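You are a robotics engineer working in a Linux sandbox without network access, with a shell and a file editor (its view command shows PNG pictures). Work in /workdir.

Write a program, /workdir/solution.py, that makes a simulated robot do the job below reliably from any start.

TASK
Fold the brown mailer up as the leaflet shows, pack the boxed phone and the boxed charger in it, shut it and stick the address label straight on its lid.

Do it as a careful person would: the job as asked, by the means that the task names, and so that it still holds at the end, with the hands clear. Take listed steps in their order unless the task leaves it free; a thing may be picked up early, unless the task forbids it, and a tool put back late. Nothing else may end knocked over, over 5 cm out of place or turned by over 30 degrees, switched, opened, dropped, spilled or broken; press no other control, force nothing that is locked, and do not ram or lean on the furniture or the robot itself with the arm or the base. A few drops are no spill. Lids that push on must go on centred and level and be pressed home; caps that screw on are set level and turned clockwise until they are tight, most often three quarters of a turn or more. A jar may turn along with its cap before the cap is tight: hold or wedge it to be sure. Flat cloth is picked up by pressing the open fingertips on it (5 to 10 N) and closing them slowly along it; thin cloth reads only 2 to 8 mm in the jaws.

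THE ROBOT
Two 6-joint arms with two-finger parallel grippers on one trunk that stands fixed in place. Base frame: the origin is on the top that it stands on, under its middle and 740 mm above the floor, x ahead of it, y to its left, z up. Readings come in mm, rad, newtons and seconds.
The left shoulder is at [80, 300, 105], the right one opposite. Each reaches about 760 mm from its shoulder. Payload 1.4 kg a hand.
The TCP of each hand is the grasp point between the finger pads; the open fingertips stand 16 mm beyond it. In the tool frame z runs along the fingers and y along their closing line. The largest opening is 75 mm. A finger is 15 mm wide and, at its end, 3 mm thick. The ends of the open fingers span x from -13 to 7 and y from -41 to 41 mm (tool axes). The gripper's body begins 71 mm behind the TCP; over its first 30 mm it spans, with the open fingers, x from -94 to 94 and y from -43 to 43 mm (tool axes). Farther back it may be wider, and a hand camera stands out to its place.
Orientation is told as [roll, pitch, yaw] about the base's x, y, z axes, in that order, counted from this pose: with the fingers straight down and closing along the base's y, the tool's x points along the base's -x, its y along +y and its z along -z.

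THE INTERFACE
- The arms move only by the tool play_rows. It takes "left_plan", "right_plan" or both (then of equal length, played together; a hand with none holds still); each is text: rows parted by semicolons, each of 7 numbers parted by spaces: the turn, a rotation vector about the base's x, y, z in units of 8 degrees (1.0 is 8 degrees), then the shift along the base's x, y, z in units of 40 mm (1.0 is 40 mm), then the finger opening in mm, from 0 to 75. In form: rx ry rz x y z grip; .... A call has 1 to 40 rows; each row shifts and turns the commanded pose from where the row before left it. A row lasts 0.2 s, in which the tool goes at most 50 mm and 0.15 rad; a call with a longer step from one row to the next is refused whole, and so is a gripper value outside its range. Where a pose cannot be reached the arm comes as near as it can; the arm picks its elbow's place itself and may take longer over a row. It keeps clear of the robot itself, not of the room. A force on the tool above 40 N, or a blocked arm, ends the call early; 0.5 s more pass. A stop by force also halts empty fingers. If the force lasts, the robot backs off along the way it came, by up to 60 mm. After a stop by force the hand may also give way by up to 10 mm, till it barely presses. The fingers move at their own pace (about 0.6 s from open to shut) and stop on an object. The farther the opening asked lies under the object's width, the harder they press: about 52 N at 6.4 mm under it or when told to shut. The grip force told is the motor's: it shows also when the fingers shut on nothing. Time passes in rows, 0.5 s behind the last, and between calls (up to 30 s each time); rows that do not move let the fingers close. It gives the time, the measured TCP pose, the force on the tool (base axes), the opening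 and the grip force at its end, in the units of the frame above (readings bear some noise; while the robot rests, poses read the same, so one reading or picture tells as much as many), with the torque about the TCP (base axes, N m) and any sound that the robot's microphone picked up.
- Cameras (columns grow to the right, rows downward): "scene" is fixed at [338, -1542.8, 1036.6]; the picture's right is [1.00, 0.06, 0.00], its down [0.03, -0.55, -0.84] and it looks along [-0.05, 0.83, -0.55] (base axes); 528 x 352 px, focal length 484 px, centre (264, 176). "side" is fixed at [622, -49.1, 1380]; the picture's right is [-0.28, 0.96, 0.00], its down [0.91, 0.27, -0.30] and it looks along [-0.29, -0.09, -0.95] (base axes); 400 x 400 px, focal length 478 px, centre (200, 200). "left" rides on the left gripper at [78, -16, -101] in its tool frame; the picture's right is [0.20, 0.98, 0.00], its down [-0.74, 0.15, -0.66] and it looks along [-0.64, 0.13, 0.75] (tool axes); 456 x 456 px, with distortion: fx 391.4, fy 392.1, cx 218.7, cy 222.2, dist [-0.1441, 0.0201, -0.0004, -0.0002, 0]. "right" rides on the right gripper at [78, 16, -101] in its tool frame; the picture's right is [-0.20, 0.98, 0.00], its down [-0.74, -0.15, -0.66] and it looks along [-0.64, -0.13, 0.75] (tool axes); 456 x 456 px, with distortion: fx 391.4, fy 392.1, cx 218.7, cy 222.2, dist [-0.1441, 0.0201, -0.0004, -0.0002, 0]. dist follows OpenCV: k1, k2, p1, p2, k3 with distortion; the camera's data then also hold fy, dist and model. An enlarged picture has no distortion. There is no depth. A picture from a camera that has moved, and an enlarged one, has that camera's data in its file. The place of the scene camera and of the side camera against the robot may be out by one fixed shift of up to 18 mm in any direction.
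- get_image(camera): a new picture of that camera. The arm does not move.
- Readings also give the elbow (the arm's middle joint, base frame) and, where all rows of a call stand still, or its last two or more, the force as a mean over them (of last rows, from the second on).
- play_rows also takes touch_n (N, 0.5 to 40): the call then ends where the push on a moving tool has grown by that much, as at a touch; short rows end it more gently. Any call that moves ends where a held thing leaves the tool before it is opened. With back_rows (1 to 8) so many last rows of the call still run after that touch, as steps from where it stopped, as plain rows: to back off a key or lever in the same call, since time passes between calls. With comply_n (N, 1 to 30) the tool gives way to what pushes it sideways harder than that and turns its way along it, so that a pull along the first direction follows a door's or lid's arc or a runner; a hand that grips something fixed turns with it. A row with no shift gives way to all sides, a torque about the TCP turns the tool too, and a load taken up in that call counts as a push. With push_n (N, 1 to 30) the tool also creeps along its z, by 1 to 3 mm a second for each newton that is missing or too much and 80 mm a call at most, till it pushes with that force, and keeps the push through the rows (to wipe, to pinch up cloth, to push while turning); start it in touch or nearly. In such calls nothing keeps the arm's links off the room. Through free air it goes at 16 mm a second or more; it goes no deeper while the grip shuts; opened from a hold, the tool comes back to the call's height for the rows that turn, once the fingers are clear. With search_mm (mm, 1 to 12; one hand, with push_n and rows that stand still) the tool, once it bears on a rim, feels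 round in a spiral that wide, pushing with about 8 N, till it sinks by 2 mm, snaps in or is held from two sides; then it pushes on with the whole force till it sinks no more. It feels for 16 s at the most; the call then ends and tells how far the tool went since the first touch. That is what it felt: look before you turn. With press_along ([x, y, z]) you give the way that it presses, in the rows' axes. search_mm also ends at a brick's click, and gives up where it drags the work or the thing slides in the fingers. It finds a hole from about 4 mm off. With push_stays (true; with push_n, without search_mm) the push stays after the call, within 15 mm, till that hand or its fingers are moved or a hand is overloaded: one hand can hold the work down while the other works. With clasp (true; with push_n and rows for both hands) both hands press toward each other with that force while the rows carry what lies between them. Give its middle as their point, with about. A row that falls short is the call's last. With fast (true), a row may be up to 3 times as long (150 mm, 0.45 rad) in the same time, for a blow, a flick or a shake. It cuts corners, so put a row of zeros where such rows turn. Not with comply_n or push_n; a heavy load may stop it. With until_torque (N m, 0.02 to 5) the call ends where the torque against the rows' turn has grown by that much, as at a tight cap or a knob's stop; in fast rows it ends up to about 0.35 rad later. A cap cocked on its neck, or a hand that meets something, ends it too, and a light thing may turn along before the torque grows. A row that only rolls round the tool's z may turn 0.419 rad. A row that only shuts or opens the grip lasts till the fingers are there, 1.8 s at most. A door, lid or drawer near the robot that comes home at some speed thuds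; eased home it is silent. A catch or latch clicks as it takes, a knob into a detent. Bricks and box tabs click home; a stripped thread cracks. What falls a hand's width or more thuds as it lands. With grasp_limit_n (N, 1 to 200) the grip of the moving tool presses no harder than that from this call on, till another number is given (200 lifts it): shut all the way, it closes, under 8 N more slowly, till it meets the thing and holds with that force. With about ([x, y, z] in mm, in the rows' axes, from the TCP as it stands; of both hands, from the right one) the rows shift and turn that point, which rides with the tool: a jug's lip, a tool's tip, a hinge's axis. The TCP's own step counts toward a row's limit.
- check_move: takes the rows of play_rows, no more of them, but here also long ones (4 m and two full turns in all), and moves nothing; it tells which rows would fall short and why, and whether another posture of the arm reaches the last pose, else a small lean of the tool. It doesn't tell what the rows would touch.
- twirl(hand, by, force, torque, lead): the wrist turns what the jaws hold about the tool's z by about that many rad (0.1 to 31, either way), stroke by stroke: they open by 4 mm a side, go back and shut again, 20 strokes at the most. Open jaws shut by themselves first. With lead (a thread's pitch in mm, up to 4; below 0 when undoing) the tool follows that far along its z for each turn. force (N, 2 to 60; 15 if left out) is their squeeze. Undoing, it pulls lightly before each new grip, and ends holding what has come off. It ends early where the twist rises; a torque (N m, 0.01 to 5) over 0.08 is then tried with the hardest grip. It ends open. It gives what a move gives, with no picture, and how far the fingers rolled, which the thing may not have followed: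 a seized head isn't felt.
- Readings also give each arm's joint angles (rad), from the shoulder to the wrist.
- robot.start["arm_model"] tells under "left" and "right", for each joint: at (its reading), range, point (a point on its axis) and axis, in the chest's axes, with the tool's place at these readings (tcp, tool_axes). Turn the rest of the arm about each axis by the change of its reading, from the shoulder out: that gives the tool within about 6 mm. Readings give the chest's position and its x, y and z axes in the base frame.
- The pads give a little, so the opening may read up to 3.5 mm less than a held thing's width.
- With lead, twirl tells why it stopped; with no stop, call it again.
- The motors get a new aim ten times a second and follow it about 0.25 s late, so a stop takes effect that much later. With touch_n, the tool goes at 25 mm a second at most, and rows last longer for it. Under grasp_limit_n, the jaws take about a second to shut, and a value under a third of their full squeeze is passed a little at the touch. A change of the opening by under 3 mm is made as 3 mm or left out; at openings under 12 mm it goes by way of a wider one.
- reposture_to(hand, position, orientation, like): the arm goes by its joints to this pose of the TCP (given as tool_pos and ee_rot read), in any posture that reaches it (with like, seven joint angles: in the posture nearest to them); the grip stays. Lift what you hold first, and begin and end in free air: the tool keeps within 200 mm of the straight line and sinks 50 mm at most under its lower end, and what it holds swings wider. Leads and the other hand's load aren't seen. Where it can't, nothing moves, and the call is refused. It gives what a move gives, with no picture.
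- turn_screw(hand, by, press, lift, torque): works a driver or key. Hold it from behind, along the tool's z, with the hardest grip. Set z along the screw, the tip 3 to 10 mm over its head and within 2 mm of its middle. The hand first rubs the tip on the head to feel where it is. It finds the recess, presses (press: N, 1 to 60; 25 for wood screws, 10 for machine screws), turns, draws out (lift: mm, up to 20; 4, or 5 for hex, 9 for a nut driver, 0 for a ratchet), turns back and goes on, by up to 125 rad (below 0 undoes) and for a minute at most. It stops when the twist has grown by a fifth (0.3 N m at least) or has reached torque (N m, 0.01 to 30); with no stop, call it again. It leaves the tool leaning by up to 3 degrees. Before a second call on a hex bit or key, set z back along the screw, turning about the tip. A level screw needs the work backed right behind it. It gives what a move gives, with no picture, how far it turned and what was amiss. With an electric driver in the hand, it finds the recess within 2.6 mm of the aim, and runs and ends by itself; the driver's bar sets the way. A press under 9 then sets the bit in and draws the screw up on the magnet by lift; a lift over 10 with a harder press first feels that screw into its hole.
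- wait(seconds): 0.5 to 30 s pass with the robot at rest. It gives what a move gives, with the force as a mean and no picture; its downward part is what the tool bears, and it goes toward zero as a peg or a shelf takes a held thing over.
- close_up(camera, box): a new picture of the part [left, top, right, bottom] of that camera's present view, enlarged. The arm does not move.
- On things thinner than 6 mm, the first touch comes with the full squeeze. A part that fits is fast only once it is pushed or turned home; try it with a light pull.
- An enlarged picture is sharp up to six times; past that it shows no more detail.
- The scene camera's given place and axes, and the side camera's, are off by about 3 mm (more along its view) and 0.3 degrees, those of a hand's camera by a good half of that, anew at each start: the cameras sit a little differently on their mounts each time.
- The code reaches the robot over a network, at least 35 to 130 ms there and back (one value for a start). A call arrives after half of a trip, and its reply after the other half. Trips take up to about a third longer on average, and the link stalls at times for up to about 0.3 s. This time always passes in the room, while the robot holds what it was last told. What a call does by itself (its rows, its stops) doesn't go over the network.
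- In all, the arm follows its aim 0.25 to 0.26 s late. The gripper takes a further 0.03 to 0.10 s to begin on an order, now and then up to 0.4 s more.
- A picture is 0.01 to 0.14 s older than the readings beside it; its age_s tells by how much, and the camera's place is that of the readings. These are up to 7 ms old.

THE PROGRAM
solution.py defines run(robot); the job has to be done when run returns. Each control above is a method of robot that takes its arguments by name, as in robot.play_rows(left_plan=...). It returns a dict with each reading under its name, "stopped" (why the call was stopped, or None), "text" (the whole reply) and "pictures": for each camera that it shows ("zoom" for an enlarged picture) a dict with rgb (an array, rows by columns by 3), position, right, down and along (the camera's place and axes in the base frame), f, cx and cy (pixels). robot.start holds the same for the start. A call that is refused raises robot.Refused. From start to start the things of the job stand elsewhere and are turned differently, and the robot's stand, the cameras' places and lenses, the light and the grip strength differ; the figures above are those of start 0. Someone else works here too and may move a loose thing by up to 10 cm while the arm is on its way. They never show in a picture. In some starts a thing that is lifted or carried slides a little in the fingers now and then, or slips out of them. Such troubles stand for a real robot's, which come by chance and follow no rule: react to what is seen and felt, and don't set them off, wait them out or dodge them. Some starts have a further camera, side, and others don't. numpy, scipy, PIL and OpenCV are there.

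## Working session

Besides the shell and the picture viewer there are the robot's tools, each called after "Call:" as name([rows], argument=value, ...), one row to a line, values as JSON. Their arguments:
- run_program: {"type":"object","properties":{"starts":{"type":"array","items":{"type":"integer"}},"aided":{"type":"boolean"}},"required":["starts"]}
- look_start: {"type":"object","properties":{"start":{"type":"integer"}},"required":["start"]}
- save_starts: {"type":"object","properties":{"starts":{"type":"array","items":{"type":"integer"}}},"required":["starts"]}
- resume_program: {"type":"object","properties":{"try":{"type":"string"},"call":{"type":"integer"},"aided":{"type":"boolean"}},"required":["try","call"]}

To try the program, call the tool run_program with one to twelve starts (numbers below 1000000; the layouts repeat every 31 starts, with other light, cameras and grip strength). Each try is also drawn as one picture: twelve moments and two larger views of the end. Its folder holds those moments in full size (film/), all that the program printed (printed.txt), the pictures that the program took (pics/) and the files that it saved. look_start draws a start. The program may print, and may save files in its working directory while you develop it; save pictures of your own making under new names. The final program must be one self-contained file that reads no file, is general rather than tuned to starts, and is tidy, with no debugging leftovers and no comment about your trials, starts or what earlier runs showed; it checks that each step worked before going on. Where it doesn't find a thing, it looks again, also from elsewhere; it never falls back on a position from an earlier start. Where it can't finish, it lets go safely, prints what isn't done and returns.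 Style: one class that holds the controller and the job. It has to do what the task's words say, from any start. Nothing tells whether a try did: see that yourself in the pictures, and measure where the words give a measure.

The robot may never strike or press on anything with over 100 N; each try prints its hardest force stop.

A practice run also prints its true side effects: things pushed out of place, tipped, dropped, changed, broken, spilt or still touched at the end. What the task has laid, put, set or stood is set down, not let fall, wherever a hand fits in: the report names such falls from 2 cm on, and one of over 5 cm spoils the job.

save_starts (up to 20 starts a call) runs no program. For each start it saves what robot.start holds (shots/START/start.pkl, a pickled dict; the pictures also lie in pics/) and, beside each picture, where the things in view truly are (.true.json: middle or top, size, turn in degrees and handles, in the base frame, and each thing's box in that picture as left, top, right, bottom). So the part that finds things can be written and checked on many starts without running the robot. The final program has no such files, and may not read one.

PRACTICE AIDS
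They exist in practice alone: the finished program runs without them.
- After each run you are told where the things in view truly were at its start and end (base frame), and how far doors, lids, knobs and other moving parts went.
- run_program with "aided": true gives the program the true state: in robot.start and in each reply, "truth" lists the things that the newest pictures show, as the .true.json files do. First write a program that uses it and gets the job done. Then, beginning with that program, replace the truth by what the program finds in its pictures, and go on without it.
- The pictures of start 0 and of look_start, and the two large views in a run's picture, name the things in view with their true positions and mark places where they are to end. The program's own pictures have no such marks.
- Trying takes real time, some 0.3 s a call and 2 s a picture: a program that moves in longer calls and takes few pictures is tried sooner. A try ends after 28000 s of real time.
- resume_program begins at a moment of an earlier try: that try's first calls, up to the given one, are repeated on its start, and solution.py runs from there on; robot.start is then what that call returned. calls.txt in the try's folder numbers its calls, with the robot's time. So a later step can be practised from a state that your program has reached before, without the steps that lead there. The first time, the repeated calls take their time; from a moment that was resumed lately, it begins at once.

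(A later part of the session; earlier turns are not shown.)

```bash
cd /workdir && cat src/d_see.py src/e_find.py src/z_dev.py; cat dev/y2.py
```

```text
    # ---------------------------------------------------------------- pictures

    def view(self, camera, picture):
        """A picture as the logarithms of its colours, at twice its size and blank where the robot is in the way."""
        rgb, focal, centre = picture['rgb'], vec(picture['f'], picture.get('fy', picture['f'])), vec(picture['cx'], picture['cy'])
        if 'dist' in picture:
            lens = np.array([[focal[0], 0, centre[0]], [0, focal[1], centre[1]], [0, 0, 1]])
            rgb = cv2.undistort(rgb, lens, np.array(picture['dist'], float))
        colour = cv2.resize(np.log(cv2.GaussianBlur(rgb.astype(np.float32), (0, 0), 0.7) + 6), None, fx=2, fy=2)
        view = Record(camera=camera, colour=colour, focal=2 * focal, centre=2 * centre, given=eye_of(picture),
                      joints=self.joints(camera) if camera in HANDS else None)
        view.eye = self.eye(view)
        pixels = grid(*[np.arange(4, size, 8) for size in colour.shape[:2]])[:, ::-1]
        rays = rotate(view.eye, vec(*((pixels - view.centre) / view.focal).T, 1))
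        stands = [(-z / 4, 0, z, 50 if z < 60 else 25) for z in range(0, 900, 30)]
        stands += [(*self.arms[hand].foot[:2], z, 42) for hand in HANDS for z in (10, 60, 110)]
        robot = hidden(view.eye[:3, 3], rays, np.vstack([stands, *map(self.balls_now, HANDS)]))
        robot = robot.reshape(len(range(4, len(colour), 8)), -1).astype(np.uint8)
        colour[cv2.resize(robot, colour.shape[1::-1], interpolation=cv2.INTER_NEAREST) > 0] = np.nan
        colour[[0, -1]] = colour[:, [0, -1]] = np.nan
        return view

    def eye(self, view):
        """Where the camera of a view truly stood."""
        if view.camera not in HANDS:
            return view.given @ from_six(self.errors[view.camera, 'fixed camera'])
        return self.correction(view.camera, view.joints) @ view.given @ from_six(self.errors[view.camera, 'hand camera'])

    def snap(self, camera):
        return self.view(camera, self.robot.get_image(camera=camera)['pictures'][camera])

    def zoom(self, camera, points, margin=30.0):
        """An enlarged view of some points by a fixed camera."""
        picture = self.cameras[camera]
        size = np.array(picture['rgb'].shape[1::-1])
        local = apply(inverse(eye_of(picture)), points)
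        pixels = picture['f'] * local[:, :2] / local[:, 2:] + (picture['cx'], picture['cy'])
        share = ((np.ptp(pixels, axis=0) / 2 + picture['f'] * margin / local[:, 2].mean()) / size).max()
        half = size * np.clip(share, 1 / 12, 1 / 2)
        middle = np.clip((pixels.min(0) + pixels.max(0)) / 2, half, size - half)
        reply = self.robot.close_up(camera=camera, box=[int(k) for k in (*middle - half, *middle + half)])
        return self.view(camera, reply['pictures']['zoom'])

    def clear_view(self, points, hands=HANDS):
        """Take the hands to where they hide the least of some points from the fixed cameras."""
        eyes = [eye_of(self.cameras[camera])[:3, 3] for camera in self.fixed_cameras]
        for hand in hands:
            heading, radius, height = grid(np.arange(-10, 100, 15) * OUTWARD[hand], (190, 260, 330), (170, 240)).T
            places = self.arms[hand].foot + vec(radius * cos(heading), radius * sin(heading), height)
            poses = np.array([self.tool(hand), *tip_pose(tool_axes(heading + 180, (radius + height - 380) / 7), places)])
            joints = self.solve(hand, poses)[0]
            balls = self.balls(hand, poses, joints, self.grip[hand])
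            shade = [hidden(eye, points - eye, balls).mean(-1) for eye in eyes]
            trouble = self.trouble(hand, poses, self.surroundings(), self.grip[hand], self.balls_now(OTHER[hand]), 12)
            best = np.argmin(np.dot((20, 10)[:len(eyes)], shade) + norm(joints - joints[0]) / 2 + trouble / 20)
            if best:
                self.travel(hand, poses[best])

    # ---------------------------------------------------------------- outlines

    @staticmethod
    def flat_sheet():
        """Points on the edges of all panels, and a map of which panel lies at each half millimetre of the blank."""
        chart, edges = np.full((1300, 1300), 255, np.uint8), []
        for panel, (*_, corners) in enumerate(PANELS.values()):
            cv2.fillPoly(chart, [np.int32(2 * np.array(corners)[:, ::-1] + 650)], panel)
            edges += [(*point, *way, panel) for point, way in zip(*along_lines([*corners, corners[0]], 5))]
        edges = np.array(edges)
        return Record(chart=chart, points=edges[:, :3], ways=edges[:, 3:6], panel=edges[:, 6].astype(int))

    def mailer_points(self, box=None, folds=None):
        panels = np.array(list(panel_poses({**self.folds, **(folds or {})}).values()))[self.sheet.panel]
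        return apply(self.box if box is None else box, rotate(panels, self.sheet.points) + panels[:, :3, 3])

    def mailer_outline(self, view, box, folds):
        """The edges of the faces that a camera sees, with their insides to the left."""
        sheet, eye = self.sheet, view.eye[:3, 3]
        panels = box @ np.array(list(panel_poses(folds).values()))
        eyes = apply(inverse(panels), eye)
        facing = np.sign(eyes[sheet.panel, 2])
        own = panels[sheet.panel]
        points = rotate(own, sheet.points + np.cross(sheet.ways, WORLD[2, :3]) + vec(0, 0, CARD * (facing > 0))) + own[:, :3, 3]
        ways, sight = rotate(own, sheet.ways) * facing[:, None], unit(points - eye)

        def depths(probes):
            """How far behind each probe every panel lies in the line of sight; infinite where it does not."""
            rays = apply(inverse(panels), probes) - eyes[:, None]
            part = (CARD / 2 - eyes[:, None, 2]) / (rays[..., 2] + 1e-9)
            x, y = np.moveaxis(np.clip(2 * (eyes[:, None] + part[..., None] * rays) + 650, 0, 1299).astype(int), -1, 0)[:2]
            return np.where(sheet.chart[x, y] == np.arange(len(panels))[:, None], (part - 1) * norm(probes - eye), np.inf)

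        across = unit(np.cross(sight, ways))
        within, beyond = depths(points - 1.5 * across), depths(points + 3 * across).min(0)
        within[sheet.panel, np.arange(len(points))] = np.inf
        seen = (within.min(0) > -1) & (beyond > 8)
        return Record(points=points, ways=ways, seen=seen, tint=BROWN * np.isinf(beyond)[:, None],
                      shade=np.isfinite(beyond) / 0.3)

    @staticmethod
    def thing_outline(name, frame, spacing=5.0):
        lines = [(*point, *way, *tint) for corners, tint in LOOKS[name]
                 for point, way in zip(*along_lines(corners, spacing))]
        points, ways, tint = np.split(np.array(lines), 3, 1)
        return Record(points=apply(frame, points + vec(0, 0, SIZES[name][2])), ways=rotate(frame, ways), tint=tint,
                      seen=np.ones(len(lines), bool), shade=np.zeros(len(lines)))

    @staticmethod
    def edge_outline(*corners):
        points, ways = along_lines(corners, 8)
        return Record(points=points, ways=ways, tint=np.tile(CREAM, (len(points), 1)), seen=np.ones(len(points), bool),
                      shade=np.zeros(len(points)))

    # ---------------------------------------------------------------- matching outlines to pictures

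    @staticmethod
    def project(view, points):
        local = apply(inverse(view.eye), points)
        scale = view.focal / np.maximum(local[..., 2:], 1)
        return scale * local[..., :2] + view.centre, scale

    def contrast(self, view, outline, offsets, span, motion=WORLD):
        """How well the colours step across an outline shifted outward by each offset; NaN where it isn't seen.

        Also returns the outline's pixels and the pixel step of one millimetre outward.
        """
        points = apply(motion, outline.points)
        pixels, scale = self.project(view, points)
        ahead = unit(self.project(view, apply(motion, outline.points + outline.ways))[0] - pixels)
        outward = scale * vec(-ahead[..., 1], ahead[..., 0])
        colours = []
        for side in (-1, 1):
            spots = pixels[..., None, :] + outward[..., None, :] * (
                np.array(offsets)[:, None] + side * np.maximum(span, 3 / scale[..., None, :1]))
            spots = np.clip(spots, 0, np.subtract(view.colour.shape[1::-1], 1)).astype(int)
            colours.append(view.colour[spots[..., 1], spots[..., 0]])
        step = colours[0] - colours[1]
        strength = (step * outline.tint[:, None]).sum(-1) + outline.shade[:, None] * abs(step @ BRIGHT)
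        return np.where(outline.seen[:, None], strength, np.nan), pixels, outward

    def support(self, views, outline, slack=2.0):
        """The contrast, from 0 to 1, at each point of an outline that one of the views shows."""
        offsets = np.linspace(-slack, slack, 5)
        found = np.concatenate([self.contrast(view, outline(view), offsets, 2.0)[0].max(1) for view in views])
        return np.clip(found[np.isfinite(found)], 0, 1)

    def search(self, views, outline, motions, span):
        """The motion that takes an outline to where the views show it best."""
        scores = np.zeros(len(motions))
        for view in views:
            edges = outline(view)
            few = np.flatnonzero(edges.seen & (edges.shade == 0))
            edges = Record(**{key: part[few[::1 + len(few) // 60]] for key, part in vars(edges).items()})
            for first in range(0, len(motions), 2000):
                strength = self.contrast(view, edges, [0], span, motions[first:first + 2000])[0]
                scores[first:first + 2000] += np.nansum(np.clip(strength, -0.5, 1) - 0.2, (1, 2))
        return motions[scores.argmax()]

    def fit(self, views, outline, spread, reaches):
        """The change, of about the given spread, that lays `outline(view, change)` on the edges in the views.

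        Also returns how much the edges tell about it, as the inverse of its covariance.
        """
        change, prior = np.zeros(len(spread)), np.diag(np.asarray(spread, float) ** -2)
        for reach in reaches:
            slopes, misses, weights = [], [], []
            offsets = np.linspace(-reach, reach, 1 + 2 * min(30, int(2 * reach)))
            for view in views:
                strength, pixels, outward = self.contrast(view, outline(view, change), offsets, max(1.5, reach / 8))
                best = (np.nan_to_num(strength) * np.exp(-0.5 * (offsets / reach) ** 2)).argmax(1)
                peak = strength[np.arange(len(best)), best]
                found = (peak > 0.35) & (np.isfinite(strength).mean(1) > 0.6)
                moved = [self.project(view, outline(view, change + 0.2 * way).points)[0] for way in np.eye(len(change))]
                slopes.append((((moved - pixels) * outward).sum(-1) / 0.2 / (outward ** 2).sum(-1).clip(1e-9)).T[found])
                misses.append(offsets[best][found])
                weights.append(np.minimum(peak[found], 1))
            slope, miss, weight = map(np.concatenate, (slopes, misses, weights))
            step = np.zeros(len(change))
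            for width in np.geomspace(reach, max(1, reach / 5), 6):
                trust = weight / (1 + ((miss - slope @ step) / width) ** 2) / max(2, reach / 2) ** 2
                information = slope.T @ (slope * trust[:, None])
                step = np.linalg.solve(information + prior, slope.T @ (trust * miss) - prior @ change)
            change = change + step
        return change, information

    # ---------------------------------------------------------------- finding things

    def find_blank(self, view):
        """Take the flat blank to be where a view shows it, and return whether it does."""
        self.box = flat_pose(250, 0, 0)
        for xs, ys, yaws, span in ((range(-120, 140, 20), range(-480, 500, 20), range(0, 360, 8), 16),
                                   (range(-18, 19, 6), range(-18, 19, 6), range(-8, 9, 2), 6)):
            motions = self.box @ flat_pose(*grid(xs, ys, yaws).T) @ inverse(self.box)
            self.box = self.search([view], lambda _: self.mailer_outline(view, self.box, {}), motions, span) @ self.box
        support = self.support([view], lambda _: self.mailer_outline(view, self.box, {}), 6)
        return len(support) > 100 and support.mean() > 0.5

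    def sight(self, view, reaches):
        """The mailer's pose in a camera's frame, and the weights that its six numbers deserve."""
        seen = inverse(view.eye) @ self.box
        spread = (3, 3, 3, 12, 12, 12) if view.camera in HANDS else (0.4, 0.4, 1, 12, 12, 12)
        change, information = self.fit(
            [view], lambda _, change: self.mailer_outline(view, view.eye @ from_six(change) @ seen, self.folds),
            spread, reaches)
        seen = from_six(change) @ seen
        support = self.support([view], lambda _: self.mailer_outline(view, view.eye @ seen, self.folds))
        doubt = np.linalg.inv(information + 1e-4 * np.eye(6)) + np.diag(np.repeat((0.1, 0.6), 3) ** 2)
        return seen, np.linalg.cholesky(np.linalg.inv(doubt)).T * (len(support) > 40 and support.mean() > 0.6)

    def calibrate(self, views, reaches):
        """Find the errors of the arms and the cameras, and the mailer's pose, that agree best with the views."""
        sights = [self.sight(view, reaches) for view in views]
        box, doubts = self.box, [DOUBTS[kind] for _, kind in self.errors]

        def misses(numbers):
            self.box = box @ flat_pose(*numbers[:3])
            self.errors = dict(zip(self.errors, numbers[3:].reshape(-1, 6)))
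            shifts = [rotate(eye_of(self.cameras[name]), self.errors[name, 'fixed camera'][3:])
                      for name in self.fixed_cameras]
            seen = [weights @ six_numbers(inverse(self.eye(view)) @ self.box @ inverse(place))
                    for view, (place, weights) in zip(views, sights)]
            return np.concatenate([*[miss / (1 + miss @ miss / 20) ** 0.25 for miss in seen], numbers[:3] / 100,
                                   numbers[3:] / np.ravel(doubts), (shifts[0] - shifts[-1]) / 6])

        misses(least_squares(misses, np.concatenate([(0, 0, 0), *self.errors.values()]), max_nfev=6).x)
        for view in views:
            view.eye = self.eye(view)
        return [view for view, (_, weights) in zip(views, sights) if weights.any()]

    def viewpoints(self, hand, points, count):
        """Unlike postures well over the table, in which a hand's camera sees many of some points."""
        x, y, z, camera, lean, roll = self.random.uniform((-100, -330, 95, 0, -45, -50), (230, 330, 240, 360, 40, 50),
                                                          (30000, 6)).T
        poses = tip_pose(tool_axes(camera, lean, roll), self.box[:3, 3] + vec(x, y, z))
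        poses = poses[(self.solve(hand, poses)[1] > 10) & (norm(poses[:, :2, 3] - self.arms[hand].foot[:2]) > 240)][:2000]
        poses = poses[self.trouble(hand, poses, self.surroundings(), 0, self.balls_now(OTHER[hand]), 10) == 0]
        local = apply(inverse(poses @ self.hand_camera[hand]), points)
        x, y = np.moveaxis(local[..., :2] / np.maximum(local[..., 2:], 1), -1, 0)
        worth = np.minimum(0.7, ((abs(x) < 0.52) & (y > -0.52) & (y < 0.3) & (local[..., 2] < 550)).mean(1))
        joints, chosen, unlike = self.solve(hand, poses)[0], [], np.full(len(poses), 3.0)
        for _ in range(count):
            chosen.append(np.argmax(worth ** 1.5 * unlike))
            unlike = np.minimum(unlike, norm((joints - joints[chosen[-1]]) * (2, 2, 2, 1.5, 1.5, 0.5)))
        return poses[sorted(chosen, key=lambda k: joints[k, 5])]

    def find_edge(self, views, ends, way, distances):
        """How far from a line, in the given direction, the views show an edge of the table; None if they don't."""
        way = vec(*way, 0)
        far = self.search(views, lambda _: self.edge_outline(*ends), shift(np.outer(distances, way)), 6)[:3, 3] @ way

        def outline(_, change=(0,)):
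            return self.edge_outline(*(ends + (far + change[0]) * way[:2]))

        far += self.fit(views, outline, [10], (8, 4))[0][0]
        support = self.support(views, outline, 8)
        return far if len(support) > 15 and support.mean() > 0.6 else None

    def find_table(self, views):
        """Find the table's front edge, and its left end, where the wall stands."""
        self.edge = self.find_edge(views, [(0, -650), (0, self.wall)], (1, 0), range(250, 600, 4)) or self.edge
        self.wall = self.find_edge(views, [(min(self.edge, 600), 0), (-50, 0)], (0, 1), range(400, 1000, 4)) or self.wall

    def find_thing(self, name, views, near=None):
        """Look for a thing on the whole table, or near a pose. Returns whether the views show it."""
        frame = WORLD if near is None else near
        sweeps = [(range(40, 460, 12), range(-850, 620, 12), range(0, 360, 18), 9) if near is None else
                  (range(-130, 131, 10), range(-130, 131, 10), range(0, 360, 12), 8),
                  (range(-12, 13, 3), range(-12, 13, 3), range(-16, 17, 4), 4)]
        for xs, ys, yaws, span in sweeps:
            motions = frame @ flat_pose(*grid(xs, ys, yaws).T) @ inverse(frame)
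            frame = self.search(views, lambda _: self.thing_outline(name, frame, 16), motions, span) @ frame
        frame = frame @ flat_pose(*self.fit(
            views, lambda _, change: self.thing_outline(name, frame @ flat_pose(*change)), (6, 6, 6), (6, 3))[0])
        support = self.support(views, lambda _: self.thing_outline(name, frame), 3)
        found = len(support) > 30 and support.mean() > 0.65
        if found:
            self.things[name] = frame
            if name == 'label':
                self.things['feeder'] = frame @ shift((-LABEL_ON_FEEDER, 0, 0))
        return found

    def survey(self):
        """Find the blank, learn the arms' and the cameras' errors from it, and find the table's edge and the things."""
        views = [self.view(camera, picture) for camera, picture in self.cameras.items()]
        require(any(self.find_blank(view) for view in views if view.camera not in HANDS), 'the mailer was not found')
        points = self.mailer_points()[::6]
        self.find_table(views)
        self.clear_view(points)
        close = [self.zoom(camera, points) for camera in self.fixed_cameras]
        for hand in HANDS:
            for viewpoint in self.viewpoints(hand, points, 8):
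                self.travel(hand, viewpoint, 0)
                close.append(self.snap(hand))
            self.clear_view(points, [hand])
        self.calibrate(close, (30, 20, 12, 6, 3))
        self.calibrate(close, (10, 5, 3))
        views += [self.snap(camera) for camera in self.fixed_cameras]
        for view in views:
            view.eye = self.eye(view)
        self.find_table(views + close)
        for name in LOOKS:
            self.find_thing(name, [view for view in views if view.camera not in HANDS])

import pickle, base64, traceback, zlib, time
np.set_printoptions(precision=1, suppress=True, linewidth=200)
SKIP=('left_','right_','time','chest','right joints','left joints','hardest press','stops so far')
NAMES={'front wall':'front','back wall':'back','lid':'lid','tuck flap':'flap'}
for w,s_ in(('left',-1),('right',1)):
    NAMES.update({w+' front ear':('front ear',s_),w+' back ear':('back ear',s_),w+' outer wall':('outer',s_),w+' wall top':('rim',s_),w+' inner wall':('inner',s_)})
TN={'phone':'boxed phone','charger':'boxed charger','label':'address label','feeder':'label feeder'}
def short(k): return k if isinstance(k,str) else ''.join(w[0] for w in k[0].split())+'+-'[k[1]<0]
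def true_state(truth,near):
    m=truth['brown mailer']; y=yaw_of(near); F={}
    for k,t in truth.items():
        if 'now' in t: F[NAMES.get(k) or (('wing',-1 if 'left' in k else 1) if 'left' in k or 'right' in k else 'flap')]=t['now'] or 0.
    return flat_pose(m['centre'][0],m['centre'][1],y+wrap(m['yaw']-90-y,180)),F
def xyy(M): return np.r_[M[:2,3],yaw_of(M)]
class Proxy:
    def __init__(s,robot,dev): s.r,s.d=robot,dev; s.start=robot.start; s.Refused=robot.Refused
    def __getattr__(s,name):
        def call(**k):
            r=getattr(s.r,name)(**k); s.d.n+=1; s.d.note(r); return r
        return call
class Dev(MailerJob):
    def __init__(s,robot):
        s.f=open('log.txt','w'); s.rec=[]; s.n=0; s.truth={}; s.shown=0; s.dry='dry' in vars(type(robot)); robot=Proxy(robot,s)
        if 'STATE' in globals():
            s.__dict__.update(pickle.loads(zlib.decompress(base64.b64decode(STATE)))); s.robot=robot; s.reading=robot.start; s.sheet=s.flat_sheet()
        else: MailerJob.__init__(s,robot)
        s.note(robot.start)
    def log(s,*a): print(*a,file=s.f,flush=True)
    def at(s): return f"#{s.n} {s.reading['time']:.0f}s"
    def note(s,r):
        for t in r.get('truth',[]) or []: s.truth[t['name'].replace('brown mailer ','')]=dict(t,at=s.n)
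    def take(s,r):
        MailerJob.take(s,r)
        extra=[l for l in r['text'].split('\n') if not l.startswith(SKIP) and 'changed by as much' not in l and l.strip()]
        if extra: s.log('   >>',s.at(),' | '.join(extra).replace('; the commanded pose is now the measured one','').replace(' (the readings are from after the stop)','')[:200])
    def state(s,tag='',hands=HANDS):
        for h in hands:
            R=s.box[:3,:3].T
            s.log(f"{s.at()} {tag} {h[0]} tip{apply(inverse(s.box),s.tip(h))} lag{R@s.lag(h)} F{R@s.force(h)} w{s.opening(h)}")
    def view(s,cam,p):
        s.rec.append(dict(cam=cam,pic=dict(p,rgb=cv2.imencode('.png',p['rgb'][:,:,::-1])[1]),n=s.n,r={k:v for k,v in s.reading.items() if k not in('pictures','text','truth','arm_model')},truth=dict(s.truth),box=s.box,folds=dict(s.folds),things=dict(s.things),edge=s.edge,err=dict(s.errors),wall=s.wall))
        return MailerJob.view(s,cam,p)
    def angles(s,tag=''):
        if 'brown mailer' not in s.truth: return s.log(f'  E{s.at()}',tag,xyy(s.box),' '.join(f'{short(k)}={v:.0f}' for k,v in s.folds.items() if abs(v)>3))
        B,F=true_state(s.truth,s.box); d=xyy(s.box)-xyy(B); d[2]=wrap(d[2])
        s.log(f'  T{s.at()}',tag,xyy(B).round(),'err',d,*['TILT',s.truth['brown mailer']['tilt']]*bool(s.truth['brown mailer']['tilt']),' '.join(f"{short(k)}={F[k]:.0f}"+(f'({s.folds[k]-F[k]:+.0f})' if abs(s.folds[k]-F[k])>3.5 else '') for k in HINGES if k in F and max(abs(F[k]),abs(s.folds[k]))>4))
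    def misses(s):
        out=[]
        for n,F in s.things.items():
            T=s.truth.get(TN.get(n))
            if T and n!='feeder': out.append(f"{n} {np.r_[F[:2,3]-T['centre'][:2],wrap(yaw_of(F)-T['yaw']+90*(n=='label'),180)]}")
        return ' '.join(out)
    def mark(s,name):
        s.wait(0.5)
        st={k:v for k,v in s.__dict__.items() if k not in('robot','f','rec','reading','shown','sheet','dry')}
        st['cameras']={k:dict(v,rgb=np.zeros(v['rgb'].shape,np.uint8)) for k,v in s.cameras.items()}
        open(f'mark_{name}.txt','w').write(f'{s.n}\n'+base64.b64encode(zlib.compress(pickle.dumps(st))).decode())
def tb():
    import sys; e=sys.exc_info(); return 'EXC '+repr(e[1])[:200]+' '+'>'.join(f'{f.name}:{f.lineno}' for f in traceback.extract_tb(e[2])[1:])
def run(robot):
    c=Dev(robot); t=time.time()
    try: exp(c)
    except Exception: c.log(tb())
    finally: c.log('end',c.at(),f'real {time.time()-t:.0f} cpu {time.process_time():.0f}'); pickle.dump(c.rec,open('rec.pkl','wb'))
def exp(c):
    c.things={'x':0}; out=[]
    pole=np.array([block(WORLD,(-1,-1,0),(1,1,900))])
    for h,mode in(('left','pole'),('right','base')):
        foot=c.arms[h].foot; s=OUTWARD[h]; base=np.array([block(WORLD,foot-[1,1,0],foot+[1,1,105])]); n=0
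        while n<120:
            lo,hi=((0,-250,10,0,-20,-40),(220,150,300,360,50,40)) if mode=='pole' else((60,-480,10,0,-20,-40),(280,-120,200,360,20,40))
            x,y,z,cam,lean,roll=c.random.uniform(lo,hi); P=tip_pose(tool_axes(cam,lean,roll),vec(x,y,z)); q,room=c.solve(h,P)
            if room<5: continue
            b=c.balls(h,P,q,0); g=gaps(b,pole) if mode=='pole' else gaps(b[:-12],base)
            if not 10<g.min()<130: continue
            q0=c.joints(h); last=c.read_pose(h); rows=[]
            for t in np.linspace(0,1,7)[1:]:
                M=c.forward(h,q0+t*(q-q0)); rows.append(' '.join(f'{v:.4f}' for v in[*rotation_vector(M@inverse(last))/8,*(M-last)[:3,3]/40,0])); last=M
            try: r=c.robot.check_move(**{h+'_plan':';'.join(rows)})['text']
            except Exception as e: r='EXC'+str(e)
            out.append((mode,b,g,q,r)); n+=1
    pickle.dump(out,open('chk.pkl','wb'))
```

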